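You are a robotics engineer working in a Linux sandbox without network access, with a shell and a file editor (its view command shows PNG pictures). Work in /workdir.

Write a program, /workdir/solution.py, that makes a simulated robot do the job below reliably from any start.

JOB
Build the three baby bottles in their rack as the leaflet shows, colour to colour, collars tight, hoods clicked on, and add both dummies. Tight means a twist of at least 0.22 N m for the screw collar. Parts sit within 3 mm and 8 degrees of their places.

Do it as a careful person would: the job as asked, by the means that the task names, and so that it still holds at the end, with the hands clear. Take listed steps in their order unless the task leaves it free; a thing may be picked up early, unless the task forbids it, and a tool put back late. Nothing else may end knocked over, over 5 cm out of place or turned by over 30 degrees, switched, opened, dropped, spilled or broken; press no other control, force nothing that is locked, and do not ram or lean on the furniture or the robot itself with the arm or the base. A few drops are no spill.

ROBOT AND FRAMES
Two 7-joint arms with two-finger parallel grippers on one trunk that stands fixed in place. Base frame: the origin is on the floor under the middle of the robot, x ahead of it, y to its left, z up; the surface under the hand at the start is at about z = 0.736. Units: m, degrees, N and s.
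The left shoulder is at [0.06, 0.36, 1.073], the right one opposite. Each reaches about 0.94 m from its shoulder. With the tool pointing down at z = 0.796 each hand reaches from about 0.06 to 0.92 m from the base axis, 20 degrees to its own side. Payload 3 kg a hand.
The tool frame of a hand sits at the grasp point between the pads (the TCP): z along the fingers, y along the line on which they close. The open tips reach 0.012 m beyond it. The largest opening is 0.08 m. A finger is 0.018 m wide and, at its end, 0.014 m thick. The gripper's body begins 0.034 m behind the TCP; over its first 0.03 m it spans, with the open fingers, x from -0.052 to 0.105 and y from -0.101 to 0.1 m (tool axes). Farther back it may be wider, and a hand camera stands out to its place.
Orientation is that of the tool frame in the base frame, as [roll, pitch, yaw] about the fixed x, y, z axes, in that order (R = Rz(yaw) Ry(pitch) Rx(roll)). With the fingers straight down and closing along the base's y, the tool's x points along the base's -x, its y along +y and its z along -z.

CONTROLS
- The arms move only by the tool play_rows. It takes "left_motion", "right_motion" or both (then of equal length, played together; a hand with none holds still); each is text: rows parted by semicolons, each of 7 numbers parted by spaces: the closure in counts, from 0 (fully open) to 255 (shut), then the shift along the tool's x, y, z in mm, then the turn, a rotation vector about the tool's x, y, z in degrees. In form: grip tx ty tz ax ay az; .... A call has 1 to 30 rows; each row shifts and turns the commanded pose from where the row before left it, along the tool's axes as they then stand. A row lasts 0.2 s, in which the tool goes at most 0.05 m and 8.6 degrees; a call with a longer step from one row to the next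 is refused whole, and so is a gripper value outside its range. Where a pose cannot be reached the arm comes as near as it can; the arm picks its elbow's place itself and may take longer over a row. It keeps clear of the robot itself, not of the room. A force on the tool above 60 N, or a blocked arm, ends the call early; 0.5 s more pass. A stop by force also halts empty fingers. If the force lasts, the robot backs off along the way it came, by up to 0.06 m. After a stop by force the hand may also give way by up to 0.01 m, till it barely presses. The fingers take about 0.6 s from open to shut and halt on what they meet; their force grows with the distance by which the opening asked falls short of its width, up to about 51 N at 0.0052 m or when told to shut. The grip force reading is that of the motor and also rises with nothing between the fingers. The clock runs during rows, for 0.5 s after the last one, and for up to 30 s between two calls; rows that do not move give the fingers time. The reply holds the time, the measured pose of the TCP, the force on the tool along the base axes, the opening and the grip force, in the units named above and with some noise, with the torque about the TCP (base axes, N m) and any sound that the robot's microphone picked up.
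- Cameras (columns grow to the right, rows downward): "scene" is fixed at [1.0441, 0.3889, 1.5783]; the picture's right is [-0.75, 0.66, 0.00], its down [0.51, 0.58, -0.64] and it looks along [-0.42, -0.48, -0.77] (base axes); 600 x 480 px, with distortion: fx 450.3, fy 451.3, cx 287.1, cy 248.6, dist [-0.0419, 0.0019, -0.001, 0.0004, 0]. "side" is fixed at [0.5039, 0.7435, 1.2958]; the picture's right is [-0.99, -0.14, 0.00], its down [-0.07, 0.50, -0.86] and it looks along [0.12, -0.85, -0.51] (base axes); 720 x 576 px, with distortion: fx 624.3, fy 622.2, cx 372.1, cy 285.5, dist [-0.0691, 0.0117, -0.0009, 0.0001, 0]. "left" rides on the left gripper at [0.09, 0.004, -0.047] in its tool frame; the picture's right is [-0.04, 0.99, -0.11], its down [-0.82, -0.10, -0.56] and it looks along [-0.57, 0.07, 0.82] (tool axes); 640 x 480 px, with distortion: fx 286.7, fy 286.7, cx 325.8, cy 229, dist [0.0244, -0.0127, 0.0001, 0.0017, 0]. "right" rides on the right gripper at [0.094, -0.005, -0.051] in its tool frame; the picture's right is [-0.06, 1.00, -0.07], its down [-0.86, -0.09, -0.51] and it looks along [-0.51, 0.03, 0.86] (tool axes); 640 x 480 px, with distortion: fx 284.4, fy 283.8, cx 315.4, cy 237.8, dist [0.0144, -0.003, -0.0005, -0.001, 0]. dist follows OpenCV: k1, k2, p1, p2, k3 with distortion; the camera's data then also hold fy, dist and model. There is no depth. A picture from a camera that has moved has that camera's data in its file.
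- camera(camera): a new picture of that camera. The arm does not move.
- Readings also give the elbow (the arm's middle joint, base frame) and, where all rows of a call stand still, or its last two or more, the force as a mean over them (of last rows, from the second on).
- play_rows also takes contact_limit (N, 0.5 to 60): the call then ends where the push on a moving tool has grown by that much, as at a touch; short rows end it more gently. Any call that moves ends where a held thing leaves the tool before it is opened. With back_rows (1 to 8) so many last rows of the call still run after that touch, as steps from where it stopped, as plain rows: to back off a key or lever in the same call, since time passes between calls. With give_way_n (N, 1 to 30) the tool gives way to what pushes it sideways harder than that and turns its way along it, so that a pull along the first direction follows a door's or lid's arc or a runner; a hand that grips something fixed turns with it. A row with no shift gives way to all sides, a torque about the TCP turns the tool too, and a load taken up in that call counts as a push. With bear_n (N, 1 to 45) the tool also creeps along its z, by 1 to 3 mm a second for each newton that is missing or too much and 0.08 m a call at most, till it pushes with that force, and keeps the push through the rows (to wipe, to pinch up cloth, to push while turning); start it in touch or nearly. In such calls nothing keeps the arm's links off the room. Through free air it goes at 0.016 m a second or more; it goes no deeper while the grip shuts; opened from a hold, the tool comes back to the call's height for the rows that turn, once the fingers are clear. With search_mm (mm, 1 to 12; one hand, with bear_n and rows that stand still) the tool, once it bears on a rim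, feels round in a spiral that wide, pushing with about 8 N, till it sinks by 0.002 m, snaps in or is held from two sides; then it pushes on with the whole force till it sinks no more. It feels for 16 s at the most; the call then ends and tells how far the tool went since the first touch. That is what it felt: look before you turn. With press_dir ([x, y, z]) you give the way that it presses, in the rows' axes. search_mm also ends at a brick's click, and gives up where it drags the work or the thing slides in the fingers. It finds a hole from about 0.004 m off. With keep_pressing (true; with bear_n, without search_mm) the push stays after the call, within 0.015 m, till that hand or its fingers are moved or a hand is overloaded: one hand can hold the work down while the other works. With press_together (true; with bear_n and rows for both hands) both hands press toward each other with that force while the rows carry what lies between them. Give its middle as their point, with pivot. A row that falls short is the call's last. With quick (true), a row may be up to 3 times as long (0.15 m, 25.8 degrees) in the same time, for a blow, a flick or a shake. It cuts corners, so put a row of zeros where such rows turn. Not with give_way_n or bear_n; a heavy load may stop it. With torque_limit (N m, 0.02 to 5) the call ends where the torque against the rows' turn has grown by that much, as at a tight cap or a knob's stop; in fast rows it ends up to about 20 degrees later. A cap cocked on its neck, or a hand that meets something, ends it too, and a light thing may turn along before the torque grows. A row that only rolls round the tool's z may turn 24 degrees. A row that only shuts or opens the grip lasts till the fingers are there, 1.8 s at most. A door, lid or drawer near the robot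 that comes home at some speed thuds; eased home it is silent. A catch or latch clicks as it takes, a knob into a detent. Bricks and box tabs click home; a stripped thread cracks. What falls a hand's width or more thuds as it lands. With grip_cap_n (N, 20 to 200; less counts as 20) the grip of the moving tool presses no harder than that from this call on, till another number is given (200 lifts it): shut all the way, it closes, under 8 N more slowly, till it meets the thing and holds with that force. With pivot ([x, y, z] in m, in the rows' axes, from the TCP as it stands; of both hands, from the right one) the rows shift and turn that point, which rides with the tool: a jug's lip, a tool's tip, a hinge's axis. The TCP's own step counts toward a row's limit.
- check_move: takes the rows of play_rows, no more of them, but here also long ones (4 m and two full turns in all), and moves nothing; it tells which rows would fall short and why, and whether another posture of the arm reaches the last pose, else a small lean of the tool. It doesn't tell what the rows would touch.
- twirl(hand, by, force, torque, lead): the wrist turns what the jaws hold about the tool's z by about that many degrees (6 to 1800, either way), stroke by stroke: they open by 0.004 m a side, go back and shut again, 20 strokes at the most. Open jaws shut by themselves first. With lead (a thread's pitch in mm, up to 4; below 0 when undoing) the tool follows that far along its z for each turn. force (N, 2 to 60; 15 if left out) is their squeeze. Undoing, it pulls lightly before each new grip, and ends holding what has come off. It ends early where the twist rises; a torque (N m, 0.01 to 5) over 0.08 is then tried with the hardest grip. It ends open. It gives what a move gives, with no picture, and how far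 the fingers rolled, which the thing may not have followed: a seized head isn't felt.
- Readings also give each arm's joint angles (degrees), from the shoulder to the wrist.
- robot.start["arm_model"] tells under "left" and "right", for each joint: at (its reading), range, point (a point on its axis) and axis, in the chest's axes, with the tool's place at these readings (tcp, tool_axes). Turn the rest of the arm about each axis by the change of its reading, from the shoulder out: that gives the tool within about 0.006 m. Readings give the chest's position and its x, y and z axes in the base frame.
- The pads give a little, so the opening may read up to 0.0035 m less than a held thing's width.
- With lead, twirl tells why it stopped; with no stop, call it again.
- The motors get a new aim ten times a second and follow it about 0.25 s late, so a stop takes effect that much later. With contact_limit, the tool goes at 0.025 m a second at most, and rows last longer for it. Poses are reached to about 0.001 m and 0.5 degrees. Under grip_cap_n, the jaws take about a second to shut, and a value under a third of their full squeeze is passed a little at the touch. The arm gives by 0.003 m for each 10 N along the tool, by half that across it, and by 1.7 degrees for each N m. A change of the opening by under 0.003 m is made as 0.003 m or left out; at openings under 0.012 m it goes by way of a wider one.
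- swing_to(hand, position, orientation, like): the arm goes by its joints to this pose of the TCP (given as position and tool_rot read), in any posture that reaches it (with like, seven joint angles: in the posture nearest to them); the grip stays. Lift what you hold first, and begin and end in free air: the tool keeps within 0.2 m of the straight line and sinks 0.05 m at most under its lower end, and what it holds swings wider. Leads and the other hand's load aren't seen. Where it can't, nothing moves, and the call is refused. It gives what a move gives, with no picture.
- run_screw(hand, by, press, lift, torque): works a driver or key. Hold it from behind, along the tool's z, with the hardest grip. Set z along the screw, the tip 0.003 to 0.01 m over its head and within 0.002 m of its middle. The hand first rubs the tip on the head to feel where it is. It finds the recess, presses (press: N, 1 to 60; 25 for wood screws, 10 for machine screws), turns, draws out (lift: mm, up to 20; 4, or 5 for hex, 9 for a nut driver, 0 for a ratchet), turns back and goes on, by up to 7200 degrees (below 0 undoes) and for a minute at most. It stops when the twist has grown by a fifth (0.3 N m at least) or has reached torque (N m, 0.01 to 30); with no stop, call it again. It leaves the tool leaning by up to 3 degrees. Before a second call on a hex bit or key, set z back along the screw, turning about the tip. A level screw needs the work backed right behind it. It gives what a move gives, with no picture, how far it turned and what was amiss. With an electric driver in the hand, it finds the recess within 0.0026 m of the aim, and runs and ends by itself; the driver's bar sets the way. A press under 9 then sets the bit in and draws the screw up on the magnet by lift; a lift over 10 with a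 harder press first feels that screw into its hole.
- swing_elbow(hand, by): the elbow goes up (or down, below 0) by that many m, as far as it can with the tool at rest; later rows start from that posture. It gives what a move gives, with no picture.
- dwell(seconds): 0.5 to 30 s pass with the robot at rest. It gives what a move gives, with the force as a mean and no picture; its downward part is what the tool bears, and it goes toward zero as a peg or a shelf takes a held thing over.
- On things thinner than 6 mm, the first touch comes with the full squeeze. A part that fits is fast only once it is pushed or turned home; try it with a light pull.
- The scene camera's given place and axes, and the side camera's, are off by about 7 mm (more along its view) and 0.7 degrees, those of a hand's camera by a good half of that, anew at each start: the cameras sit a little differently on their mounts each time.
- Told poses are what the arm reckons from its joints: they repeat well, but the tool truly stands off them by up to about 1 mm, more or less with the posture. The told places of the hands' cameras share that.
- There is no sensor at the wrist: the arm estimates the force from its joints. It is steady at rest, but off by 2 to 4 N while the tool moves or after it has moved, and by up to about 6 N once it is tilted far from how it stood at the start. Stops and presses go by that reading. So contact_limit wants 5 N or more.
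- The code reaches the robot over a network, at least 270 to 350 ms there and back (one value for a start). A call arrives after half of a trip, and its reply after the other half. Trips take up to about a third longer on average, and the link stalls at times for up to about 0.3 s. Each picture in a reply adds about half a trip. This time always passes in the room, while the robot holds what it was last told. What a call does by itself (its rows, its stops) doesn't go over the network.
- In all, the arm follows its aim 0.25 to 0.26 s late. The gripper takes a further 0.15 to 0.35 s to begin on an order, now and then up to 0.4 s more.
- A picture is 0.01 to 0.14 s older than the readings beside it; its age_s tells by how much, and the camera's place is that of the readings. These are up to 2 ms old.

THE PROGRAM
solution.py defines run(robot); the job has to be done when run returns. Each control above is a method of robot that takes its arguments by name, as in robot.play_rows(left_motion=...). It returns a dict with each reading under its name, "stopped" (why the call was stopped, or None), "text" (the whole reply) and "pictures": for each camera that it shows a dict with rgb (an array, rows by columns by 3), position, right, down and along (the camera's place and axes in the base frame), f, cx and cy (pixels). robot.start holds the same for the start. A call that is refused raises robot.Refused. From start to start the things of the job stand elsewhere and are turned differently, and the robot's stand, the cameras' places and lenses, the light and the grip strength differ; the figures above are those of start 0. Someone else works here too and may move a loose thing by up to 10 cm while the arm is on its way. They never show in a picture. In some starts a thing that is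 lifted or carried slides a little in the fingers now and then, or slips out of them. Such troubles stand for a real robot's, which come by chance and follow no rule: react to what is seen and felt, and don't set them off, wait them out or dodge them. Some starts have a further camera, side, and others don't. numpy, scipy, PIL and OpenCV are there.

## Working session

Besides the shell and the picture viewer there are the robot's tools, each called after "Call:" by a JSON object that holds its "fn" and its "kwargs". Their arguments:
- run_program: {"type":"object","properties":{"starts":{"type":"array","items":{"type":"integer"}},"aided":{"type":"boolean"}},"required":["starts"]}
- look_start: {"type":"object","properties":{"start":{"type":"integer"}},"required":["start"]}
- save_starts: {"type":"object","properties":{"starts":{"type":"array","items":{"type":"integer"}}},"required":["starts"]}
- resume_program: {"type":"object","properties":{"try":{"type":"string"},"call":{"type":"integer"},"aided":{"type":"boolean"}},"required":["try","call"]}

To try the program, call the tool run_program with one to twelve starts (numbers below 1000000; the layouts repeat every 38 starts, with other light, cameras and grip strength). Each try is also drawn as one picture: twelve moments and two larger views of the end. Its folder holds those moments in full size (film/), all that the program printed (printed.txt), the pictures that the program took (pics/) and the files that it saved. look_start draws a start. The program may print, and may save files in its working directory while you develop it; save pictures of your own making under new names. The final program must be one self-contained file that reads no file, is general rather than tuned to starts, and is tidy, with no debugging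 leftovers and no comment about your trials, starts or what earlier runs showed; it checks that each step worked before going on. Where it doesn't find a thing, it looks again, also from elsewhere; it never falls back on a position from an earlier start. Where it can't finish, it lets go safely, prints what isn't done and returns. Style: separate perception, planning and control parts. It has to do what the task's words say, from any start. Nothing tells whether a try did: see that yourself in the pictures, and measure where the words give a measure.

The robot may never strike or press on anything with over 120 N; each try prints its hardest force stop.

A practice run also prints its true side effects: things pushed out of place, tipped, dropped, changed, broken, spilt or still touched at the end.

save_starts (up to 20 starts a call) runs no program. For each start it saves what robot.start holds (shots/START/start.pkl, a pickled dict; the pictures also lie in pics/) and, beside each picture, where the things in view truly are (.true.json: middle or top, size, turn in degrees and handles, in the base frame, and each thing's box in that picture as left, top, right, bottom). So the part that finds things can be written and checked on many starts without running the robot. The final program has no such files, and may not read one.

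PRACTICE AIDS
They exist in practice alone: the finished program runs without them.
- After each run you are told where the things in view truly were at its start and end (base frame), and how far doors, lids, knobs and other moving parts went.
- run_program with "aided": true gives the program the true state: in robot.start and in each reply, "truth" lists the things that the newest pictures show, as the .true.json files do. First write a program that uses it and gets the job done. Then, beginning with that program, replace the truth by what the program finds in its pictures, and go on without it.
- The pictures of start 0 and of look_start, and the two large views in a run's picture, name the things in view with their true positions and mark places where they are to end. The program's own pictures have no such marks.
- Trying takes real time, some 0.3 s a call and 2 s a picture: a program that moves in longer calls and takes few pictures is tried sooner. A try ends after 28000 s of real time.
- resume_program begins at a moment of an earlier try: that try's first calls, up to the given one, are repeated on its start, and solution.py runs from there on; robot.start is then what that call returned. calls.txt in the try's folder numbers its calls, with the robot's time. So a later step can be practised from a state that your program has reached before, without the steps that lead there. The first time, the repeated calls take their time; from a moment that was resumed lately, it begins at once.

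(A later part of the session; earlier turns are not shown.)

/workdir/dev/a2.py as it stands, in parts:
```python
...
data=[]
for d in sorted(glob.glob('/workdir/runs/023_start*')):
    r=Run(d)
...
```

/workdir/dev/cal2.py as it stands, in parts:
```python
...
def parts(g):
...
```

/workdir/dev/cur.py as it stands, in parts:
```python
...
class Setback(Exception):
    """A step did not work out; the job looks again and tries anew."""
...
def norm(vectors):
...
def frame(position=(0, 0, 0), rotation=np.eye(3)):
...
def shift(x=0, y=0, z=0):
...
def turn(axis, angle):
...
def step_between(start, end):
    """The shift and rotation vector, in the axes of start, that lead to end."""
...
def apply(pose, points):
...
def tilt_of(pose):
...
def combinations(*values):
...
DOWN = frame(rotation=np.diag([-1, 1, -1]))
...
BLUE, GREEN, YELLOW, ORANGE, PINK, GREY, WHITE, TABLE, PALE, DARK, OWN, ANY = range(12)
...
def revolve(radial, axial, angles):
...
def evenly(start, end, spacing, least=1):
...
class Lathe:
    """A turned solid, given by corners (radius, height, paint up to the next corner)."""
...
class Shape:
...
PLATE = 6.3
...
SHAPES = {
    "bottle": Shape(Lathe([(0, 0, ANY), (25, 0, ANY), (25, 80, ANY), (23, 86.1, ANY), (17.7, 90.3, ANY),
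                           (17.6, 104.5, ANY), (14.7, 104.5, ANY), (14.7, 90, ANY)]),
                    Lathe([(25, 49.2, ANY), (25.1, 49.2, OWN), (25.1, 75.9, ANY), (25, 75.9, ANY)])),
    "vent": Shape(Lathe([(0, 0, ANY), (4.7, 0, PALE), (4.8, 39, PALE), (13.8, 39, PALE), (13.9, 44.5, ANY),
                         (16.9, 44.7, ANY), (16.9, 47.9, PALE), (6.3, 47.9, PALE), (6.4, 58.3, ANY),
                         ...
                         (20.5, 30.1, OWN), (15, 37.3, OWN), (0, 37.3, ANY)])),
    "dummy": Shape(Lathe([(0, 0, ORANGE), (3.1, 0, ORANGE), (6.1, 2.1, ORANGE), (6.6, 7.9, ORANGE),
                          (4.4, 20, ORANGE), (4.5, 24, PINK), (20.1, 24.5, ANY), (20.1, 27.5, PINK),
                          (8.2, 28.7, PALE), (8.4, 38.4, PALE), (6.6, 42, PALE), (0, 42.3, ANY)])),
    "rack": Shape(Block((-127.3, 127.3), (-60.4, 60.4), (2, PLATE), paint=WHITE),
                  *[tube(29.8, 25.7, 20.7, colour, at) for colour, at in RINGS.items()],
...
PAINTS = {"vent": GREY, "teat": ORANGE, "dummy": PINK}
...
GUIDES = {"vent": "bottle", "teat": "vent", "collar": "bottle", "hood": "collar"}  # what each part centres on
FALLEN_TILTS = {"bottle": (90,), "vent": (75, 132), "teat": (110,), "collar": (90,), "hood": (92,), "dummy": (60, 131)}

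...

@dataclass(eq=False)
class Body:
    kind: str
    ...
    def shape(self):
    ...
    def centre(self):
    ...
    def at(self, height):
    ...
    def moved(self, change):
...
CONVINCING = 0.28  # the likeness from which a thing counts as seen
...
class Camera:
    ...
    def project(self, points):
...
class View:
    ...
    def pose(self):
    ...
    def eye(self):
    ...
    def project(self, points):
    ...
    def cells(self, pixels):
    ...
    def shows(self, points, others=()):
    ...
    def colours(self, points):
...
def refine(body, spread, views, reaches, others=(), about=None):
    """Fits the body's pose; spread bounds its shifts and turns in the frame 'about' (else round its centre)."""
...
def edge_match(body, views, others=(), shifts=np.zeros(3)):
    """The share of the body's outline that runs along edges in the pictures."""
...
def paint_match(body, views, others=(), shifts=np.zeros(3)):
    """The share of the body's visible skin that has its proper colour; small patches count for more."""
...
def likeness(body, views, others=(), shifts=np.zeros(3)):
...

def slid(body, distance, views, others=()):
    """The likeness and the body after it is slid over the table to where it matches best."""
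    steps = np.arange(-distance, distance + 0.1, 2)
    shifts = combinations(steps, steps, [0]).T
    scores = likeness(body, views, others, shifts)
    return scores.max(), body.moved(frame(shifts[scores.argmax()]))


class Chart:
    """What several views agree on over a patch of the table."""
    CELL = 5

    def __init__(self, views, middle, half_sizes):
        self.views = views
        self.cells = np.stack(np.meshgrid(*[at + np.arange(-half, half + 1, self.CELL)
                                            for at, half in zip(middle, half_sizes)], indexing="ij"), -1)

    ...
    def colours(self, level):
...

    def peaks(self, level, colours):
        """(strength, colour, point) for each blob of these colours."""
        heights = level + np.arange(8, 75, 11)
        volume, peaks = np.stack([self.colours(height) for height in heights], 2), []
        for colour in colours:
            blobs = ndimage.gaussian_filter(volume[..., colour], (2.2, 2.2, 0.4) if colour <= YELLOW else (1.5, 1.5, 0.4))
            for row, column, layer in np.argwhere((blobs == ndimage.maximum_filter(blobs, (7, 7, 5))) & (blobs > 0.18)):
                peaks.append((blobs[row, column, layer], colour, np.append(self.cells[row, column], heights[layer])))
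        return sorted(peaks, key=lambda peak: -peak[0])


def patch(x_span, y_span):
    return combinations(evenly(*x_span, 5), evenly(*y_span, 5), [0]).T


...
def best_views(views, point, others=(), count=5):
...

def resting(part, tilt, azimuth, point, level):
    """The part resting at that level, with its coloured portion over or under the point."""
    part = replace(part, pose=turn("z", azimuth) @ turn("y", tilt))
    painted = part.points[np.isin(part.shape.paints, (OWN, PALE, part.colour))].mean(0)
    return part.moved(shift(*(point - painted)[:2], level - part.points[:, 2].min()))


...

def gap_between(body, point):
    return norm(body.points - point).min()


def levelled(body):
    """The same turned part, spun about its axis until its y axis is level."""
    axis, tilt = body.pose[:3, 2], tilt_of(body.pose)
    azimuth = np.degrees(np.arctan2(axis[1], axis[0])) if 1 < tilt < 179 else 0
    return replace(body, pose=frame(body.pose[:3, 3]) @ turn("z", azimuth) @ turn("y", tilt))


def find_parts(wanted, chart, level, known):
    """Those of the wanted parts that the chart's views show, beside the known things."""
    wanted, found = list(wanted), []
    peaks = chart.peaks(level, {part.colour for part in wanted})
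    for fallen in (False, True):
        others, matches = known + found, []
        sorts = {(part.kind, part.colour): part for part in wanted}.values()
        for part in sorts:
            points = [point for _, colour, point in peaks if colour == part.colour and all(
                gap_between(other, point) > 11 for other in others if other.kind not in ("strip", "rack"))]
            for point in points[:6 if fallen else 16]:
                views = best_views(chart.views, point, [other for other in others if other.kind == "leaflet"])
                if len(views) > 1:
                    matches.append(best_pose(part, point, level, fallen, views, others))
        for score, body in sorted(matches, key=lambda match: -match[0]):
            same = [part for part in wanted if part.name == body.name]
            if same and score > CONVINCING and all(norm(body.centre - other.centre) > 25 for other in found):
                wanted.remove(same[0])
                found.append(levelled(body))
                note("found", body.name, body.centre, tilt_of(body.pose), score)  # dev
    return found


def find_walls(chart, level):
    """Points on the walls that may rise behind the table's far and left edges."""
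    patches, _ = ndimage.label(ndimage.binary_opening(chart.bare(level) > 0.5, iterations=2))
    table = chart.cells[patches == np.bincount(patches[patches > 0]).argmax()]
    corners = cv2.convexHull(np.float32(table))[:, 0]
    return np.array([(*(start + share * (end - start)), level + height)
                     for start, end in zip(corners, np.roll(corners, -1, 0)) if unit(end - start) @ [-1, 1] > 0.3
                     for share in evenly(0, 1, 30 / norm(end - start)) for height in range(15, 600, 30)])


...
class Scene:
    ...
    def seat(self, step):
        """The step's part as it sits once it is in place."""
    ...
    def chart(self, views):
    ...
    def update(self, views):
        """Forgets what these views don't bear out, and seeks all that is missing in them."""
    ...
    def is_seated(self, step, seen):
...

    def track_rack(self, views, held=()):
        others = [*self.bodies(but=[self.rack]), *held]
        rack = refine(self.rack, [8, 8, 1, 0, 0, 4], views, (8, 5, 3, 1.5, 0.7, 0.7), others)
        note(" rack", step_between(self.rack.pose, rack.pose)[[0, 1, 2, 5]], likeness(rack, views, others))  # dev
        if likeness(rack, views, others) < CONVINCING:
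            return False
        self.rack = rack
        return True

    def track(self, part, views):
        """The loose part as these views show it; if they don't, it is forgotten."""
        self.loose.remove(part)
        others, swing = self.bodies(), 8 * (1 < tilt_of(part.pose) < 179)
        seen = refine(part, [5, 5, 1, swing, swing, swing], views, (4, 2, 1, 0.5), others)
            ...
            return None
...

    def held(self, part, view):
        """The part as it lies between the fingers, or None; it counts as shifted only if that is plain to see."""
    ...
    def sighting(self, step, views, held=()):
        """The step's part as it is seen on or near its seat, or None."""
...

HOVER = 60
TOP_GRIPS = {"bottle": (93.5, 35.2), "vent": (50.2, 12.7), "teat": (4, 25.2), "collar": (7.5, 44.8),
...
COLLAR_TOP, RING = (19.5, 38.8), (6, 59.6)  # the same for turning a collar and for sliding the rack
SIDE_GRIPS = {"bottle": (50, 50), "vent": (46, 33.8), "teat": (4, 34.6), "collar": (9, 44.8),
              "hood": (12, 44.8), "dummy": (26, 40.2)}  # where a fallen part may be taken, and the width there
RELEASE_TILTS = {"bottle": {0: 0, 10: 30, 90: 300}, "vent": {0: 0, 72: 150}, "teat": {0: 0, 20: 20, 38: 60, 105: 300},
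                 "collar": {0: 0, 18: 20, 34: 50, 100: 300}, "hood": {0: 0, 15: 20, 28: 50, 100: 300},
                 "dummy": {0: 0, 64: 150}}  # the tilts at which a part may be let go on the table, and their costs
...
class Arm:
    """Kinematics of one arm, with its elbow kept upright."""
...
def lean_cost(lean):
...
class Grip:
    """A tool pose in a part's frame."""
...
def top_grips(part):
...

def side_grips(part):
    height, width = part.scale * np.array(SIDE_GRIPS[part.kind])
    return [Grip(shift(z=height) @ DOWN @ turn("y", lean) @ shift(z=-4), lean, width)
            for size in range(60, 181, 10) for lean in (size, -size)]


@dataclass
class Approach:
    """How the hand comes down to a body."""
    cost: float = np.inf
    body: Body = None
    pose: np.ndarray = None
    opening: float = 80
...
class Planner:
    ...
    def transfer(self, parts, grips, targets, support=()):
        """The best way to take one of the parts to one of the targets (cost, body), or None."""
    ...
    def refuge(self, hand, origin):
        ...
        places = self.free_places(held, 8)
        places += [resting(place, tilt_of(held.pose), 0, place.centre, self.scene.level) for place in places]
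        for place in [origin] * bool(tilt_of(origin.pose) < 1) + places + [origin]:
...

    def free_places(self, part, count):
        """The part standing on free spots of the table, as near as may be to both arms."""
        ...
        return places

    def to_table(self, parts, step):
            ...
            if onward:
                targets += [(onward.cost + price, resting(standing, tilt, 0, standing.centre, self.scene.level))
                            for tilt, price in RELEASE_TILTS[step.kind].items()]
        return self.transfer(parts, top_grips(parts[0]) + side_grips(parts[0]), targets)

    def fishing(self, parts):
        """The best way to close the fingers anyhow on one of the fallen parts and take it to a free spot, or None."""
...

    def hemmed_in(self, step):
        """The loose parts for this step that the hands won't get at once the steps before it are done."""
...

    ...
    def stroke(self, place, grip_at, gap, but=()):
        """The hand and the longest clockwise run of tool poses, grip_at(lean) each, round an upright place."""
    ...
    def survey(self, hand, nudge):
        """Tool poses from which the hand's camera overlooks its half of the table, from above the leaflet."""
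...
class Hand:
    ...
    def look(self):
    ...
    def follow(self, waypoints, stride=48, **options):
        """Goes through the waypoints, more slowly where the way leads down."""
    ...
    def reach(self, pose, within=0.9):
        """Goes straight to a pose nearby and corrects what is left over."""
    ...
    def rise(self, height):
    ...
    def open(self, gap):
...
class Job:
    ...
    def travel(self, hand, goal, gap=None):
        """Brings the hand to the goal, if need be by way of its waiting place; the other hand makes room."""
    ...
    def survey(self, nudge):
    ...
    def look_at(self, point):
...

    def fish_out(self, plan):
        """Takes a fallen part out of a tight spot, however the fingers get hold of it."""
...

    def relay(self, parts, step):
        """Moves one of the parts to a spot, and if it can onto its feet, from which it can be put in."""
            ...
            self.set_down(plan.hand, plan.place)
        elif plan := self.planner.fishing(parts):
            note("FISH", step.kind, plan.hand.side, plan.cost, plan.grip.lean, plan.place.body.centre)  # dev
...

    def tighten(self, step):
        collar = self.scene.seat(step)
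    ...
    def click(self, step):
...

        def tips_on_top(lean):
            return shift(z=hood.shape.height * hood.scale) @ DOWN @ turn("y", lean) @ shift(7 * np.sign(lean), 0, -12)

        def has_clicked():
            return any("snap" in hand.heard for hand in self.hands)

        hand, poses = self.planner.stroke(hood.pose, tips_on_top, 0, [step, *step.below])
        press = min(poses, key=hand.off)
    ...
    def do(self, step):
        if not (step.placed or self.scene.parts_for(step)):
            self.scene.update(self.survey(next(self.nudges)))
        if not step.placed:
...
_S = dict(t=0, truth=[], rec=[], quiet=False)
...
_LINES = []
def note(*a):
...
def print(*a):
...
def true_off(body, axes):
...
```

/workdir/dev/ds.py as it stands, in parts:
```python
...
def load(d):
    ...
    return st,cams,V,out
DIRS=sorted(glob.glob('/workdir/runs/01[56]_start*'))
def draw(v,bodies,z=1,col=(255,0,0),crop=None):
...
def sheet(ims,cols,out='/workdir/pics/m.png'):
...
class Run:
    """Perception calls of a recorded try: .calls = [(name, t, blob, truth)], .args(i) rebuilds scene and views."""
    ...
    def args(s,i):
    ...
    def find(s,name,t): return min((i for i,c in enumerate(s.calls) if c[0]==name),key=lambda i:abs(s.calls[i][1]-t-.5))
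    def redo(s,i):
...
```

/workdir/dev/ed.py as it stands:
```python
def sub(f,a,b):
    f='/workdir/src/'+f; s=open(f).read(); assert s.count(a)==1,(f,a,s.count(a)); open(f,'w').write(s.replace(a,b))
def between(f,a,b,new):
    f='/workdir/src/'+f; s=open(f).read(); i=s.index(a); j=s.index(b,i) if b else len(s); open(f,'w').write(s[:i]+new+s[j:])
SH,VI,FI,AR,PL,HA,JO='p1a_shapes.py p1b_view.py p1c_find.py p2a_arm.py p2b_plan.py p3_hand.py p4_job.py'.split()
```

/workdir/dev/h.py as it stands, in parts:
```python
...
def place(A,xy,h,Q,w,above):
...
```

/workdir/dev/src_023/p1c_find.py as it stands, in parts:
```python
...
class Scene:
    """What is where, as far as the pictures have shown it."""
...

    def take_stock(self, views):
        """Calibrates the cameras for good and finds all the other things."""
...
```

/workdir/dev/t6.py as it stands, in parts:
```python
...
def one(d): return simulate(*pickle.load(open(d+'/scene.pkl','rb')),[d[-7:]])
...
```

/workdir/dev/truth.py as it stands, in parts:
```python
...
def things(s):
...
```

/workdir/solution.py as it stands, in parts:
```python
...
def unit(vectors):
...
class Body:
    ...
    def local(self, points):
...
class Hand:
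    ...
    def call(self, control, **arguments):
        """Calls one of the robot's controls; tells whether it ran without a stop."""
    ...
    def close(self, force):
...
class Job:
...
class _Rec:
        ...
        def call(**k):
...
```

```bash
cd /workdir/dev; export OMP_NUM_THREADS=1 OPENBLAS_NUM_THREADS=1; cat > e1.py <<'E'
from ed import *
between(SH,'    "dummy": Shape(','    "rack": Shape','''    "dummy": Shape(Lathe([(0, 0, ORANGE), (3.1, 0, ORANGE), (5.3, 2.1, ORANGE), (6.6, 6.9, ORANGE),
                          (4.4, 18.5, ORANGE), (5.8, 25.4, PINK), (19.3, 25.4, PINK), (20.5, 26.9, PINK),
                          (19.3, 27.8, PINK), (8.3, 29.5, PALE), (8.3, 39.2, PALE), (6.6, 42.4, PALE),
                          (0, 42.4, ANY)])),
''')
sub(SH,'''FALLEN_TILTS = {"bottle": (90,), "vent": (75, 132), "teat": (110,), "collar": (90,), "hood": (92,), "dummy": (60, 131)}''',
'''FALLEN_TILTS = {"bottle": (90, 180), "vent": (75, 132, 180), "teat": (110,), "collar": (90, 111, 180),
                "hood": (90, 113, 180), "dummy": (61, 131, 180)}''')
between(VI,'def slid(','class Chart','''def slid(body, distance, lifts, views, others=()):
    """The likeness and the body after it is slid, and raised by one of the lifts, to where it matches best."""
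    steps = np.arange(-distance, distance + 0.1, 2)
    shifts = combinations(steps, steps, lifts).T
    scores = likeness(body, views, others, shifts)
    return scores.max(), body.moved(frame(shifts[scores.argmax()]))


''')
sub(VI,'np.arange(8, 75, 11)','np.arange(8, 165, 11)')
between(FI,'def resting(','def gap_between','''def centred(part, tilt, azimuth, point):
    """The tilted part with the middle of its coloured portion at the point."""
    part = replace(part, pose=turn("z", azimuth) @ turn("y", tilt))
    return part.moved(frame(point - part.points[np.isin(part.shape.paints, (OWN, PALE, part.colour))].mean(0)))


def resting(body, level):
    return body.moved(shift(z=level - body.points[:, 2].min()))


def attitudes(tilts, spacing):
    return [(tilt, azimuth) for tilt in tilts for azimuth in evenly(0, 360, spacing / (np.sin(np.radians(tilt)) + 1e-3))]


def best_pose(part, point, level, stance, views, others):
    """The likeness and pose of the part if it stands, lies or leans at the point."""
    if stance == "leans":
        guesses = [centred(part, *attitude, point) for attitude in attitudes(range(0, 181, 20), 20)]
        distance, lifts = 14, range(-15, 16, 5)
    else:
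        tilts = [0] if stance == "stands" else FALLEN_TILTS[part.kind]
        guesses = [resting(centred(part, *attitude, point), level) for attitude in attitudes(tilts, 14)]
        distance, lifts = 28 if part.kind == "bottle" else 18, (0, PLATE)
    ranked = sorted((slid(guess, distance, lifts, views, others) for guess in guesses), key=lambda entry: -entry[0])
    bodies = [ranked[0][1]]
    for score, guess in ranked[:3 + 3 * (stance == "leans")]:
        if score > max(0.1, 0.7 * ranked[0][0]):
            free = stance == "leans" or is_fallen(guess)
            bodies.append(refine(guess, [5, 5, 2 + 3 * free, *3 * [12 * free]], views, (3, 3, 2, 1)[not free:], others))
    return max(((likeness(body, views, others), body) for body in bodies), key=lambda entry: entry[0])


def is_fallen(body):
    return bool(1 < tilt_of(body.pose) < 179)


def is_borne(body, level, others):
    """Whether the body rests on the table or on one of the others, rather than in the air."""
    clear_of_table = body.points[:, 2].min() - level
    return abs(clear_of_table) < 5 or clear_of_table > 0 and any(
        gap_between(other, point) < 8 for other in others for point in body.points[::5])


''')
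sub(FI,'if 1 < tilt < 179 else 0','if is_fallen(body) else 0')
between(FI,'def find_parts(','def find_walls','''def unexplained(peaks, colour, others):
    """The blobs of that colour which belong to none of the others; those that stand alone come first."""
    ranked = []
    for strength, point in peaks[colour][:60]:
        near = [other for other in others if other.kind not in ("strip", "rack") and gap_between(other, point) < 11]
        if not any(other.colour in (colour, ANY) for other in near):
            ranked.append((strength * (0.6 if near else 1), point))
    return [point for _, point in sorted(ranked, key=lambda entry: -entry[0])]


def find_parts(wanted, chart, level, known):
    """Those of the wanted parts that the chart's views show, beside the known things."""
    wanted, found, matches = list(wanted), [], []
    peaks = chart.peaks(level, {part.colour for part in wanted})
    for stance, count, doubt, needed in (("stands", 20, 0, 0.42), ("lies", 6, 0.03, 0.42), ("leans", 3, 0.08, CONVINCING)):
        others = known + found
        for part in {part.name: part for part in wanted}.values():
            points = [point for point in unexplained(peaks, part.colour, others) if stance == "leans" or point[2] < level + 90]
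            for point in points[:count]:
                views = best_views(chart.views, point, [other for other in others if other.kind == "leaflet"])
                if len(views) > 1:
                    score, body = best_pose(part, point, level, stance, views, others)
                    matches.append((score - doubt, body))
        for score, body in sorted(matches, key=lambda match: -match[0]):
            same = [part for part in wanted if part.name == body.name]
            apart = all(norm(body.centre - other.centre) > 25 for other in found)
            if same and score > needed and apart and is_borne(body, level, others):
                wanted.remove(same[0])
                found.append(levelled(body))
                note("found", body.name, body.centre, tilt_of(body.pose), score, stance, true_off(body, np.eye(4)))  # dev
    return found


''')
between(VI,'    def peaks(','def patch(','''    def peaks(self, level, colours):
        """For each of these colours, the strength and place of its blobs, the strongest first."""
        heights = level + np.arange(8, 165, 11)
        volume, peaks = np.stack([self.colours(height) for height in heights], 2) if colours else None, {}
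        for colour in colours:
            blobs = ndimage.gaussian_filter(volume[..., colour], (2.2, 2.2, 0.4) if colour <= YELLOW else (1.5, 1.5, 0.4))
            tops = np.argwhere((blobs == ndimage.maximum_filter(blobs, (7, 7, 5))) & (blobs > 0.18))
            peaks[colour] = sorted(((blobs[row, column, layer], np.append(self.cells[row, column], heights[layer]))
                                    for row, column, layer in tops), key=lambda peak: -peak[0])
        return peaks


''')
between(FI,'    def track_rack(','    def track(','''    def track_rack(self, views, held=()):
        """Follows the rack; it counts as pushed aside only if that is plain to see."""
        others = [*self.bodies(but=[self.rack]), *held]
        near = refine(self.rack, [1.5, 1.5, 1, 0, 0, 0.5], views, (2.5, 1.5, 0.7, 0.7), others)
        far = refine(self.rack, [8, 8, 1, 0, 0, 4], views, (8, 5, 3, 1.5, 0.7, 0.7), others)
        rack = far if likeness(far, views, others) > likeness(near, views, others) + 0.04 else near
        note(" rack", step_between(self.rack.pose, rack.pose)[[0, 1, 2, 5]], likeness(rack, views, others), "far" * (rack is far))  # dev
        if likeness(rack, views, others) < CONVINCING:
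            return False
        self.rack = rack
        return True

''')
sub(FI,'8 * (1 < tilt_of(part.pose) < 179)','8 * is_fallen(part)')
sub(PL,'[resting(place, tilt_of(held.pose), 0, place.centre, self.scene.level) for place in places]','[self.tilted(place, tilt_of(held.pose)) for place in places]')
between(PL,'                targets += [(onward','        return self.transfer(parts, top_grips(parts[0])','''                targets += [(onward.cost + price, self.tilted(standing, tilt)) for tilt, price in RELEASE_TILTS[step.kind].items()]
''')
sub(PL,'    def free_places(','''    def tilted(self, standing, tilt):
        return resting(centred(standing, tilt, 0, standing.centre), self.scene.level)

    def free_places(''')
between(PL,'    def fishing(','    def hemmed_in','''    def drag(self, part):
        """The hand, and the first and last tool pose, for dragging the part into the open by the shut finger tips."""
        points, options = part.points, []
        top = points[points[:, 2] > points[:, 2].max() - 2.5].mean(0)
        around = np.vstack([body.points for body in self.scene.bodies(but=[part])])
        around = around[(around[:, 2] > points[:, 2].min() + 4) & (around[:, 2] < top[2])]
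        for heading in range(0, 360, 15):
            into_way = np.linalg.inv(frame(part.centre) @ turn("z", heading))
            way, sides, ahead = revolve(DRAG, 0, np.radians(heading)), apply(into_way, points)[:, 1], apply(into_way, around)
            aside = ahead[(ahead[:, 0] > 3) & (ahead[:, 0] < DRAG + 20), 1]
            squeeze = np.minimum(aside - sides.min(), sides.max() - aside).max(initial=0)
            room = norm((around - part.centre - way)[:, :2]).min(initial=80)
            astray = norm(self.scene.free_spots - (part.centre + way)[:2]).min() + abs(part.centre[0] + way[0] - 550) / 5
            options.append((8 * squeeze - room + astray, way))
        best, bound = None, np.inf
        for (price, way), hand in itertools.product(sorted(options, key=lambda option: option[0])[:5], self.hands):
            obstacles = self.obstacles(hand, but=[part])
            for lean in (0, 15, -15, 30, -30, 45, -45, 60, -60):
                if price + lean_cost(lean) < bound:
                    poses = frame(top) @ turn("z", self.SPINS) @ finger_tips(lean)
                    costs = price + lean_cost(lean) + np.max([self.costs(hand, frame(share * way) @ poses, 0, HOVER, obstacles)
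                                                              for share in (0, 0.33, 0.67, 1)], 0) / 3
                    if costs.min() < bound:
                        best, bound = (hand, poses[costs.argmin()], frame(way) @ poses[costs.argmin()]), costs.min()
        if not best:
            raise Setback("no hand gets at the part")
        return best

''')
between(PL,'def side_grips(','@dataclass\nclass Approach','''def side_grips(part):
    return [Grip(shift(z=height) @ DOWN @ turn("y", lean) @ shift(z=-4), lean, width)
            for height, width in part.scale * np.array(SIDE_GRIPS[part.kind])
            for size in range(60, 181, 10) for lean in (size, -size)]


def finger_tips(lean):
    """The tool pose at which the shut finger tips bear on the origin."""
    return DOWN @ turn("y", lean) @ shift(7 * np.sign(lean), 0, -12)


''')
between(AR,'SIDE_GRIPS','RELEASE_TILTS','''SIDE_GRIPS = {"bottle": [(50, 50)], "vent": [(46, 33.8), (12, 9.4)], "teat": [(4, 34.6)], "collar": [(9, 44.8)],
              "hood": [(12, 44.8)], "dummy": [(27, 41), (7, 13.2)]}  # the same for a fallen part
''')
sub(AR,'HOVER = 60','HOVER, DRAG = 60, 50')
between(JO,'    def fish_out(','    def relay(','''    def drag_out(self, part):
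        hand, first, last = self.planner.drag(part)
        note("DRAG", part.name, hand.side, first[:3, 3], last[:3, 3] - first[:3, 3], 180 - tilt_of(first))  # dev
        self.travel(hand, shift(z=HOVER) @ first, 0)
        if not self.scene.track(part, [hand.look()]):
            raise Setback("the part is not where it was")
        hand.reach(shift(z=12) @ first, within=2)
        hand.follow([shift(z=-10) @ first], stride=2, contact_limit=7)
        note(" touch", hand.pose[:3, 3] - first[:3, 3], hand.force)  # dev
        hand.follow([shift(z=hand.pose[2, 3] - last[2, 3] - 2.5) @ last], stride=3, contact_limit=25)
        note(" dragged", hand.pose[:3, 3] - last[:3, 3], hand.force)  # dev
        hand.rise(HOVER)
        self.scene.update(self.look_at(last[:3, 3]))

''')
between(JO,'        elif plan := self.planner.fishing','    def tighten','''        else:
            self.drag_out(parts[0])

''')
between(JO,'        def tips_on_top','        def has_clicked','')
sub(JO,'self.planner.stroke(hood.pose, tips_on_top, 0,','self.planner.stroke(frame(hood.at(hood.shape.height)), finger_tips, 0,')
sub(JO,'self.scene.update(self.survey(next(self.nudges)))','self.scene.update(self.survey(next(self.nudges)) + self.look_at(self.scene.rack.centre))')
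E
python3 e1.py; cat > a1.py <<'E'
from ds import *
r=Run('023_start0'); cur._S['echo']=1
for t in (1001,1048,1109):
    i=r.find('update',t); cur._S['truth']=r.calls[i][3]; t0=time.time(); r.redo(i); print('t',time.time()-t0)
r=Run('023_start10')
for t in (365,1195): r.redo(r.find('aim',t))
r=Run('023_start4')
i=r.find('update',945); a,k=r.args(i); sc=a[0]
class H:
    def __init__(s,side): s.side=side; s.sign=1 if side=='left' else -1; s.arm=Arm(r.st,side); s.parked=True
pl=Planner(sc,[H('left'),H('right')]); t0=time.time()
h,a,b=pl.drag([p for p in sc.loose if p.name=='blue hood'][0]); print(h.side,a,b[:3,3],time.time()-t0)
E
python3 a1.py | grep -v -E "sight|track"
```

```text
   0  rack [0.4 -0.9 -0.0 -0.0] 0.58 
   0 found green hood [474.5 -105.1 758.2] 114.1 0.45 lies true[-0.5 1.1 -1.2] t113
t 2.1274726390838623
   0  rack [-0.1 0.2 0.3 0.0] 0.51 
   0 found green hood [737.0 -41.7 800.5] 178.6 0.41 leans 
t 26.882789611816406
   0  rack [-0.3 -0.4 0.5 -0.1] 0.52 
   0 found green hood [475.3 -105.0 757.2] 113.5 0.44 lies true[-1.3 1.0 -0.2] t113
t 6.773158073425293
   0  rack [-0.2 -0.1 -0.1 -0.1] 0.59 
   0  aim vent [-1.1 -0.7 -0.0] 0.33 0.35 
   0  rack [-0.1 0.1 0.1 -0.1] 0.48 
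left [[  0.7    0.17   0.7  618.57]
 [  0.12  -0.98   0.12  36.92]
 [  0.71   0.    -0.71 795.01]
 [  0.     0.     0.     1.  ]] [570.28  23.98 795.01] 6.567955732345581
```

```bash
cd /workdir/dev; export OMP_NUM_THREADS=1 OPENBLAS_NUM_THREADS=1; cat > e1.py <<'E'
from ed import *
between(FI,'def is_borne(','def levelled','''def gap_between(body, point):
    """How far the point lies outside the body."""
    ways = body.local(point) - body.shape.points
    nearest = norm(ways).argmin()
    return norm(ways[nearest]) * (unit(ways[nearest]) @ body.shape.normals[nearest] > -0.7)


def is_possible(body, level, others):
    """Whether the body rests on the table or on one of the others, and is not just a portion of one."""
    if any(other.colour == body.colour and gap_between(other, body.centre) < 4 for other in others):
        return False
    points = body.points
    height = points[:, 2].min() - level
    return abs(height) < 5 or height > 0 and any(gap_between(other, point) < 8 for other in others for point in points[::5])


''')
E
python3 e1.py; python3 a1.py | grep -v -E "sight|track" | head -9
cat > x_drop.py <<'E'

# ---- dev only: practice drops ----
_KINDS = ("bottle", "vent", "teat", "collar", "hood", "dummy")
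_insert, _play = Job.insert, Hand.play
def _insert2(job, plan, step):
    if 'rng' not in _S:
        _S['rng'] = rng = np.random.default_rng(int(job.scene.rack.centre[0]))
        _S['victims'] = [job.scene.steps[3 * i + rng.integers(3 if i < 5 else 2)] for i, k in enumerate(_KINDS)]
    if step in _S['victims']:
        _S['victims'].remove(step); _S['drop'] = _S['rng'].uniform(0.2, 0.98)
    return _insert(job, plan, step)
def _play2(hand, steps, **options):
    if not (_S.get('drop') and hand.load and len(steps) > 2): return _play(hand, steps, **options)
    k = int(_S.pop('drop') * len(steps)); steps = list(steps[:k + 4]) + [np.zeros(6)] * 4
    wide = int(255 * (1 - (hand.width + 16 + 12 * (hand.load.kind == 'teat')) / 80))
    rows = [" ".join([str(255 if i < k else wide), *(f"{v:.3f}" for v in s)]) for i, s in enumerate(steps)]
    if len(rows) > 30: hand.call(hand.robot.play_rows, **{f"{hand.side}_motion": "; ".join(rows[:-30][:30])})
    hand.call(hand.robot.play_rows, **{f"{hand.side}_motion": "; ".join(rows[-30:])})
    note('DROP', hand.load.name, hand.pose[:3, 3], k)
    _play(hand, [np.append(np.array([0, 0, 30]) @ hand.pose[:3, :3], np.zeros(3))]); hand.close(22)
    return False
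Job.insert, Hand.play = _insert2, _play2
E
cat build.py; python3 build.py x_drop.py || (cd ..; python3 dev/build.py dev/x_drop.py); tail -3 ../solution.py; cat t6.py | head -40; ls
```

```text
   0  rack [0.4 -0.9 -0.0 -0.0] 0.58 
import glob,sys,re
src=''.join(open(f).read() for f in sorted(glob.glob('/workdir/src/p*.py')))
if len(sys.argv)>1 and sys.argv[1]=='final': src=''.join(l for l in src.splitlines(True) if not l.rstrip().endswith('# dev'))
else: src+=open('/workdir/dev/devtail.py').read()+''.join(open(f).read() for f in sys.argv[1:])
compile(src,'solution.py','exec'); open('/workdir/solution.py','w').write(src); print(len(src.splitlines()),'lines')
1976 lines
    _play(hand, [np.append(np.array([0, 0, 30]) @ hand.pose[:3, :3], np.zeros(3))]); hand.close(22)
    return False
Job.insert, Hand.play = _insert2, _play2
from ds import *
from t5 import FH
from multiprocessing import Pool
def simulate(sc,H,out):
    pl=Planner(sc,H); t1=time.time()
    for h in H: h.arm.missed=[]; h.at(pl.home(h))
    o=pl.rack_shift(); sc.rack=sc.rack.moved(frame(o))
    if o.any(): out.append('SHIFT%s'%o.round())
    def do(p,tag):
        if p.cost>25 or len(tag)>1: out.append('%s%s%d/%d'%(tag,p.hand.side[0].upper(),p.grip.lean,p.cost))
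        if not pl.route(p.hand,shift(z=HOVER)@p.pick.pose,p.pick.opening): out.append('NOROUTE1')
        p.hand.at(shift(z=HOVER)@p.pick.pose); sc.loose.remove(min(sc.loose,key=lambda b:norm(b.centre-p.pick.body.centre))); p.hand.load=p.pick.body.moved(np.linalg.inv(p.pick.pose)); p.hand.gap=p.grip.width
        if not pl.route(p.hand,shift(z=HOVER+15)@p.place.pose,p.grip.width): out.append('NOROUTE2')
        p.hand.load=None; p.hand.at(pl.home(p.hand))
    def relay(parts,s,tag):
        p=pl.to_table(parts,s)
        if not p: out.append(tag+' NORELAY'); return
        t=round(tilt_of(p.place.body.pose)); do(p,'[%s %d>%d@%d,%d]'%(tag,tilt_of(p.pick.body.pose),t,*p.place.body.centre[:2]))
        sc.loose.append(levelled(p.place.body) if t>50 else replace(p.place.body,pose=shift(*p.place.body.centre[:2],sc.level)))
    for s in sc.steps[:2:-1]:
        for part in pl.hemmed_in(s): relay([part],s,'early '+s.kind)
    for s in sc.steps:
        for _ in range(3):
            p=pl.to_seat(sc.parts_for(s),s)
            if p: do(p,s.kind[0]); break
            relay(sc.parts_for(s),s,s.kind)
        else: out.append(s.kind+' NONE')
        s.placed=True
        if s.kind=='collar':
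            h,P=pl.stroke(shift(z=-6.3)@sc.seat(s).pose,lambda l:top_grip(COLLAR_TOP,sc.rack.scale,l).pose,55,[s,*s.below]); out.append('(%s%d x%d)'%(h.side[0],round(180-tilt_of(P[0])),len(P)))
        s.done=True
    return ' '.join(map(str,out))+' t %.0f'%(time.time()-t1)
def one(d): return simulate(*pickle.load(open(d+'/scene.pkl','rb')),[d[-7:]])
if __name__=='__main__':
    for r in Pool(2).imap(one,[d for d in DIRS if int(d.split('start')[1])<38]): print(r)
a1.py
a2.py
base0.py
build.py
cal.py
cal0.npy
cal2.py
col.py
cur.py
devtail.py
ds.py
e1.py
e2.py
e3.py
e4.py
e5.py
e6.py
e7.py
e8.py
ed.py
fallen.py
h.py
handm.py
leaf.py
mont.py
ortho.py
prof.py
prof2.py
q1.py
q2.py
q3.py
s2.py
src_019
src_023
st.py
survey.py
t1.py
t2.py
t3.py
t4.py
t5.py
t6.py
t7.py
t8.py
t9.py
tri.py
truth.py
vis0.py
x1.py
x_drop.pyTraceback (most recent call last):
  File "/workdir/dev/a1.py", line 4, in <module>
    i=r.find('update',t); cur._S['truth']=r.calls[i][3]; t0=time.time(); r.redo(i); print('t',time.time()-t0)
                                                                         ~~~~~~^^^
  File "/workdir/dev/ds.py", line 65, in redo
    a,k=s.args(i); return getattr(Scene,s.calls[i][0])(*a,**k)
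                          ~~~~~~~~~~~~~~~~~~~~~~~~~~~~^^^^^^^^
  File "/workdir/dev/cur.py", line 1932, in g
    return f(*a, **k)
  File "/workdir/dev/cur.py", line 856, in update
    self.loose += find_parts(self.missing(), chart, self.level, self.bodies())
                  ~~~~~~~~~~^^^^^^^^^^^^^^^^^^^^^^^^^^^^^^^^^^^^^^^^^^^^^^^^^^
  File "/workdir/dev/cur.py", line 734, in find_parts
    if same and score > needed and apart and is_borne(body, level, others):
                                             ^^^^^^^^
NameError: name 'is_borne' is not defined
```

```bash
cd /workdir/dev; export OMP_NUM_THREADS=1 OPENBLAS_NUM_THREADS=1; sed -i 's/is_borne/is_possible/' ../src/p1c_find.py; python3 a1.py | grep -v -E "sight|track" | head -8; cat > a3.py <<'E'
from ds import *
from multiprocessing import Pool
def one(d):
    r=Run(d); i=r.find('take_stock',90); a,k=r.args(i); t0=time.time(); cur._LINES.clear(); Scene.take_stock(*a); sc=a[0]
    old=[l.split('found ')[1] for l in open(d+'/notes.txt') if ' found ' in l and int(l[:4])<=r.calls[i][1]+1]
    oldp=np.array([[float(x) for x in l.split('[')[1].split(']')[0].split()] for l in old])
    return d[-7:],len(old),len(sc.loose),round(time.time()-t0),[(b.name,b.centre.round(),round(tilt_of(b.pose))) for b in sc.loose if norm(oldp-b.centre).min()>3 or tilt_of(b.pose)>1],[l[5:] for l in cur._LINES if 'found' in l and 'stands' not in l]
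if __name__=='__main__':
    for r in Pool(2).imap(one,sorted(glob.glob('/workdir/runs/'+sys.argv[1]+'_start*'))): print(r)
E
python3 a3.py 023
```

```text
   0  rack [0.4 -0.9 -0.0 -0.0] 0.58 
   0 found green hood [474.5 -105.1 758.2] 114.1 0.45 lies true[-0.5 1.1 -1.2] t113
t 2.1981699466705322
   0  rack [-0.1 0.2 0.3 0.0] 0.51 
   0 found green hood [474.8 -105.3 759.4] 113.3 0.39 leans true[-0.8 1.3 -2.4] t113
t 21.80372142791748
   0  rack [-0.3 -0.4 0.5 -0.1] 0.52 
   0 found green hood [475.3 -105.0 757.2] 113.5 0.44 lies true[-1.3 1.0 -0.2] t113
('_start0', 17, 17, 10, [], [])
('start10', 17, 17, 32, [('vent', array([786., 277., 839.]), 162)], ['found vent [786.2 277.4 838.8] 161.8 0.31 leans '])
('_start2', 17, 17, 11, [], [])
('start20', 17, 17, 59, [], ['found green bottle [655.1 86.6 793.4] 0.00 0.41 leans ', 'found vent [873.3 -40.1 768.9] 0.00 0.38 leans ', 'found vent [950.1 -257.2 769.8] 0.00 0.38 leans ', 'found teat [559.6 85.4 756.5] 0.00 0.36 leans '])
('start25', 17, 17, 17, [], ['found teat [520.3 639.2 765.4] 0.47 0.47 leans '])
('start30', 17, 17, 9, [], [])
('start35', 17, 17, 39, [('dummy', array([ 756., -199.,  758.]), 68)], ['found blue hood [484.9 -6.1 761.4] 0.00 0.41 leans ', 'found dummy [755.8 -199.1 757.8] 68.2 0.37 leans ', 'found teat [461.0 637.1 762.1] 0.00 0.35 leans '])
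('_start4', 17, 17, 14, [('dummy', array([ 829., -359.,  753.]), 68)], ['found dummy [828.8 -358.8 753.3] 67.5 0.40 leans '])
```

```bash
cd /workdir/dev; export OMP_NUM_THREADS=1 OPENBLAS_NUM_THREADS=1; grep -h -E "found (vent|dummy)" ../runs/023_start{10,35,4}/notes.txt; cat > a1.py <<'E'
from ds import *
r=Run('023_start10'); i=r.find('take_stock',90); a,k=r.args(i); sc,views=a
ims=[]
old=[l.split('found ')[1] for l in open(r.d+'/notes.txt') if ' found vent' in l]
p2=np.array([float(x) for x in old[2].split('[')[1].split(']')[0].split()])
for p in (np.array([786,277,839.]),p2):
    for v in (best_views(views,p,sc.leaflet)*3)[:5]: ims.append(draw(v,[],3,crop=(p,300,300)))
sheet(ims,5)
E
python3 a1.py
```

```text
  95 found dummy [685.8 -455.0 752.3] 0.00 0.70
  95 found dummy [362.7 -487.2 751.7] 0.00 0.60
  95 found vent [486.1 -414.7 760.5] 0.00 0.45
  95 found vent [740.1 -325.8 761.4] 0.00 0.43
  95 found vent [565.8 -317.6 744.1] 75.3 0.32
1222 found dummy [499.9 -585.0 746.7] 61.0 0.57
 102 found dummy [868.8 -181.9 763.3] 0.00 0.55
 102 found vent [559.8 -51.7 773.7] 0.00 0.50
 102 found vent [411.8 -18.7 775.1] 0.00 0.49
 102 found vent [788.6 -74.8 772.5] 0.00 0.46
 102 found dummy [755.7 -199.0 758.0] 69.5 0.41
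 291 found vent [410.6 -20.5 774.7] 0.00 0.54
  91 found dummy [731.0 -452.9 758.6] 0.00 0.65
  91 found vent [641.5 -344.8 768.1] 0.00 0.54
  91 found vent [699.0 -165.3 768.0] 0.00 0.45
  91 found vent [935.0 -282.4 767.5] 0.00 0.42
  91 found dummy [828.9 -358.8 753.4] 66.0 0.37
```

View /workdir/pics/m.png

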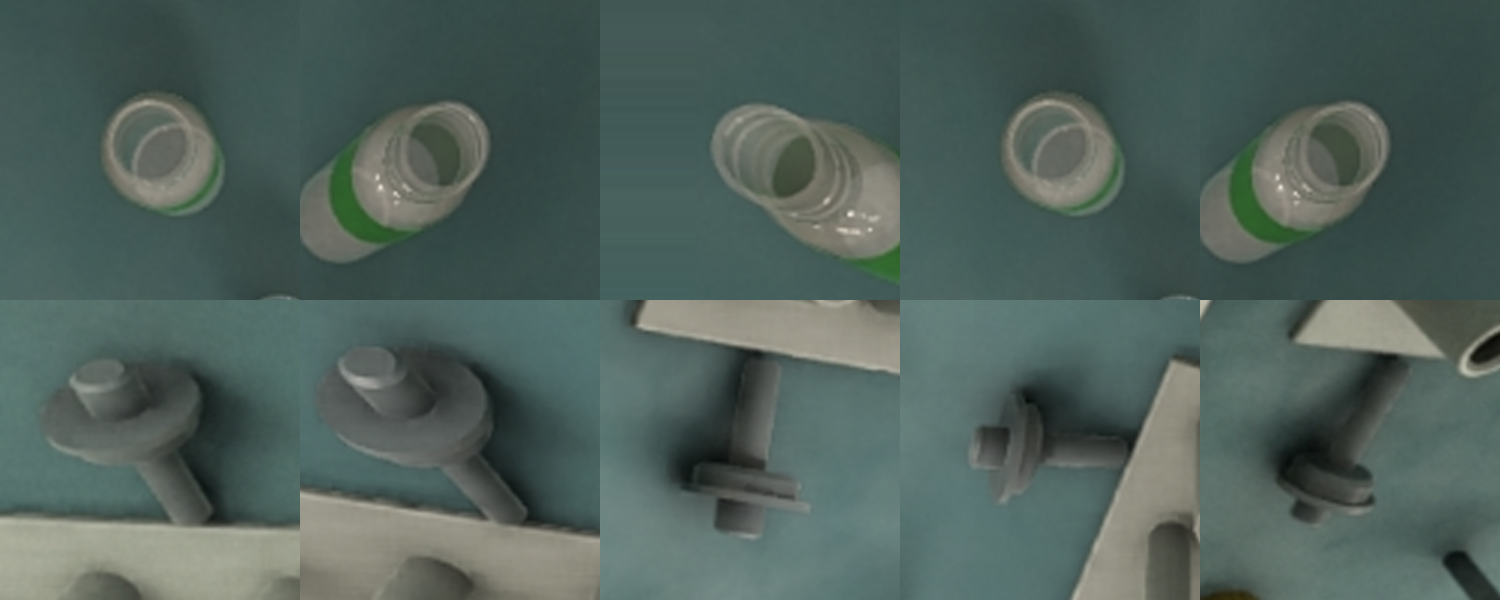

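```bash
cd /workdir/dev; export OMP_NUM_THREADS=1 OPENBLAS_NUM_THREADS=1; cat > a1.py <<'E'
from ds import *
ims=[]
for d,p2,kind in (('023_start10',[565.8,-317.6,744.1],'vent'),('023_start4',[828.9,-358.8,753.4],'dummy')):
    r=Run(d); i=r.find('take_stock',90); a,k=r.args(i); sc,views=a; p2=np.array(p2)
    V=best_views(views,p2,sc.leaflet)
    s,b=best_pose(Body(kind,np.eye(4),sc.rack.scale,PAINTS[kind]),p2,sc.level,'lies',V,[])
    print(s,b.centre,tilt_of(b.pose),sc.level,b.points[:,2].min())
    for v in V:
        c=refine(b,[3,3,3,0,0,0],[v],(3,2,1))
        print(v.key,round(norm(v.eye-p2)),np.array([edge_match(b,[v]),paint_match(b,[v]),edge_match(c,[v]),paint_match(c,[v])]),c.centre-b.centre)
    for v in (V*3)[:5]: ims.append(draw(v,[b],3,crop=(p2,300,300)))
sheet(ims,5)
E
python3 a1.py
```

```text
0.33495231991286994 [ 565.82 -317.52  744.  ] 75.32971070376198 733.4665390630418 732.6607269950392
(15, 'right', np.float64(80.0)) 306 [0.4  0.99 0.41 0.99] [0.23 0.37 0.25]
(18, 'left', np.float64(80.0)) 316 [0.42 0.98 0.41 0.98] [-0.32  0.06  0.21]
(21, 'left', np.float64(80.0)) 339 [0.34 0.97 0.33 0.97] [-0.07  0.06  0.15]
(19, 'left', np.float64(80.0)) 362 [0.25 0.92 0.26 0.91] [-0.01 -0.02  0.09]
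(12, 'right', np.float64(80.0)) 362 [0.28 0.95 0.3  0.95] [-0.01  0.38 -0.69]
0.3931237589798785 [ 828.89 -358.66  753.52] 67.57147894745553 740.8239761868635 736.868488676803
(10, 'right', np.float64(80.19999999999999)) 413 [0.53 0.91 0.53 0.91] [ 0.12  0.03 -0.07]
(9, 'right', np.float64(80.19999999999999)) 465 [0.43 0.88 0.44 0.88] [0.02 0.15 0.03]
(11, 'right', np.float64(80.19999999999999)) 518 [0.46 0.9  0.45 0.9 ] [-0.07 -0.05  0.16]
(15, 'right', np.float64(80.19999999999999)) 562 [0.34 0.79 0.39 0.78] [-0.42 -0.23 -0.24]
```

View /workdir/pics/m.png

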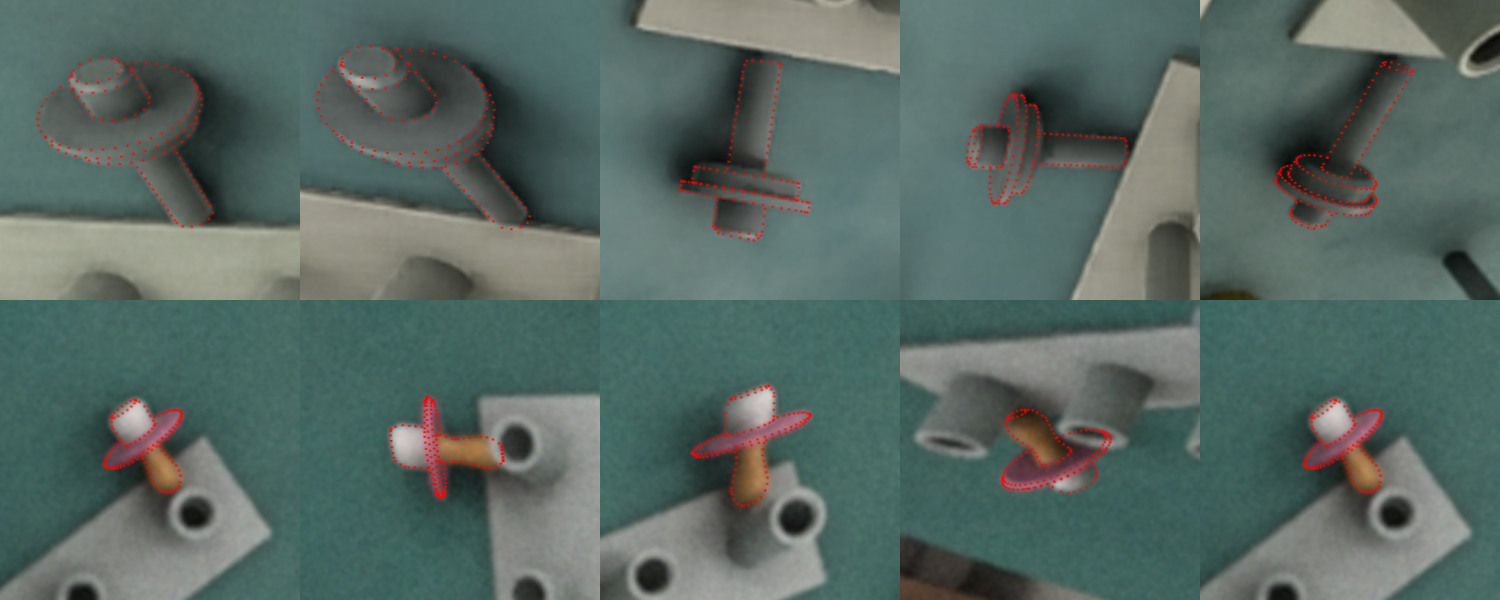

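```bash
cd /workdir/dev; export OMP_NUM_THREADS=1 OPENBLAS_NUM_THREADS=1; cat > a4.py <<'E'
from ds import *
from multiprocessing import Pool
import collections
def one(d):
    r=Run(d); out=[]
    for i,c in enumerate(r.calls):
        if c[0]!='sighting': continue
        (sc,step,views),k=r.args(i)
        def sc_(st):
            cur._LINES.clear(); seen=Scene.sighting(sc,st,views); return float(cur._LINES[-1].split()[-1]), sc.is_seated(st,seen)
        out.append((step.kind,1,*sc_(step)))
        nxt=[s for s in sc.steps if s.below[-1:]==[step]]
        if nxt:
            step.placed=True; out.append((nxt[0].kind,0,*sc_(nxt[0])))
    return out
if __name__=='__main__':
    D=collections.defaultdict(list)
    for r in Pool(2).imap(one,sorted(glob.glob('/workdir/runs/'+sys.argv[1]+'_start*'))):
        for k,p,s,ok in r: D[k,p].append((s,ok))
    for k in sorted(D): a=np.array(D[k]); print(k,len(a),int(a[:,1].sum()),np.percentile(a[:,0],[0,10,50,90,100]))
E
time python3 a4.py 023; grep -h "sight vent" ../runs/023_start35/notes.txt
```

```text
('bottle', 1) 24 23 [0.15 0.42 0.54 0.63 0.65]
('collar', 0) 24 0 [0.   0.   0.   0.   0.01]
('collar', 1) 48 48 [0.27 0.43 0.49 0.55 0.61]
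('dummy', 1) 16 16 [0.54 0.56 0.61 0.67 0.69]
('hood', 0) 48 0 [0.01 0.09 0.13 0.15 0.17]
('hood', 1) 22 22 [0.35 0.4  0.47 0.59 0.65]
('teat', 0) 24 0 [0.   0.   0.   0.   0.01]
('teat', 1) 24 24 [0.42 0.44 0.49 0.54 0.56]
('vent', 0) 24 20 [0.13 0.19 0.26 0.31 0.33]
('vent', 1) 24 24 [0.25 0.37 0.47 0.56 0.68]
 255  sight vent [0.2 -0.4 0.7] 0.07 0.52 true[0.2 0.4 -1.7] t0
 327  sight vent [-0.2 -1.0 0.7] 0.26 0.46 true[0.0 0.6 -2.1] t0
 365  sight vent [0.1 -0.7 0.1] 0.08 0.58 true[-0.4 0.6 -1.7] t0
real	0m18.583s
user	0m33.390s
sys	0m2.329s
```

```bash
cd /workdir/dev; export OMP_NUM_THREADS=1 OPENBLAS_NUM_THREADS=1; cat > a5.py <<'E'
from ds import *
cur.SHAPES['stub']=Shape(Lathe([(6.8, 47.9, ANY), (6.3, 47.9, PALE), (6.4, 58.3, ANY),(5, 60.2, PALE), (0, 60.4, ANY)]))
rows={0:[],1:[]}; ims={0:[],1:[]}
for d in sorted(glob.glob('/workdir/runs/023_start*')):
    r=Run(d)
    for i,c in enumerate(r.calls):
        if c[0] not in('sighting','take_stock'): continue
        if c[0]=='sighting':
            if pickle.loads(c[2])[0][1]['kind'] not in('bottle','vent'): continue
            (sc,step,views),k=r.args(i); p=int(step.kind=='vent')
            if not p: step.placed=True; step=[s for s in sc.steps if s.below[-1:]==[step]][0]
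            others=sc.bodies(but=[step]); b=refine(sc.seat(step),[3,3,3,6,6,0],views,(3,2,1,.5),others)
            v=views[0]; pts=apply(b.placing,revolve(np.array([[10],[12],[14]]),47.9,np.arange(60)/9.55).reshape(-1,3)); pts=pts[v.shows(pts,[b])]
            busy=v.edges[v.cells(v.project(pts))].max(1).mean()/255
            rows[p].append((likeness(b,views,others),likeness(replace(b,kind='stub'),views,others),busy))
            ims[p].append((rows[p][-1][1],draw(v,[],2.5,crop=(b.at(48),250,250))))
for p in (0,1): print(p); print(np.percentile(rows[p],[0,10,50,90,100],axis=0).T)
sheet([x[1] for x in sorted(ims[0],key=lambda x:-x[0])[:6]+sorted(ims[1],key=lambda x:x[0])[:6]],6)
E
python3 a5.py
```

```text
0
[[0.13 0.19 0.26 0.31 0.33]
 [0.01 0.02 0.03 0.05 0.08]
 [0.21 0.28 0.34 0.4  0.43]]
1
[[0.25 0.38 0.47 0.56 0.68]
 [0.14 0.25 0.35 0.48 0.54]
 [0.1  0.13 0.18 0.26 0.33]]
```

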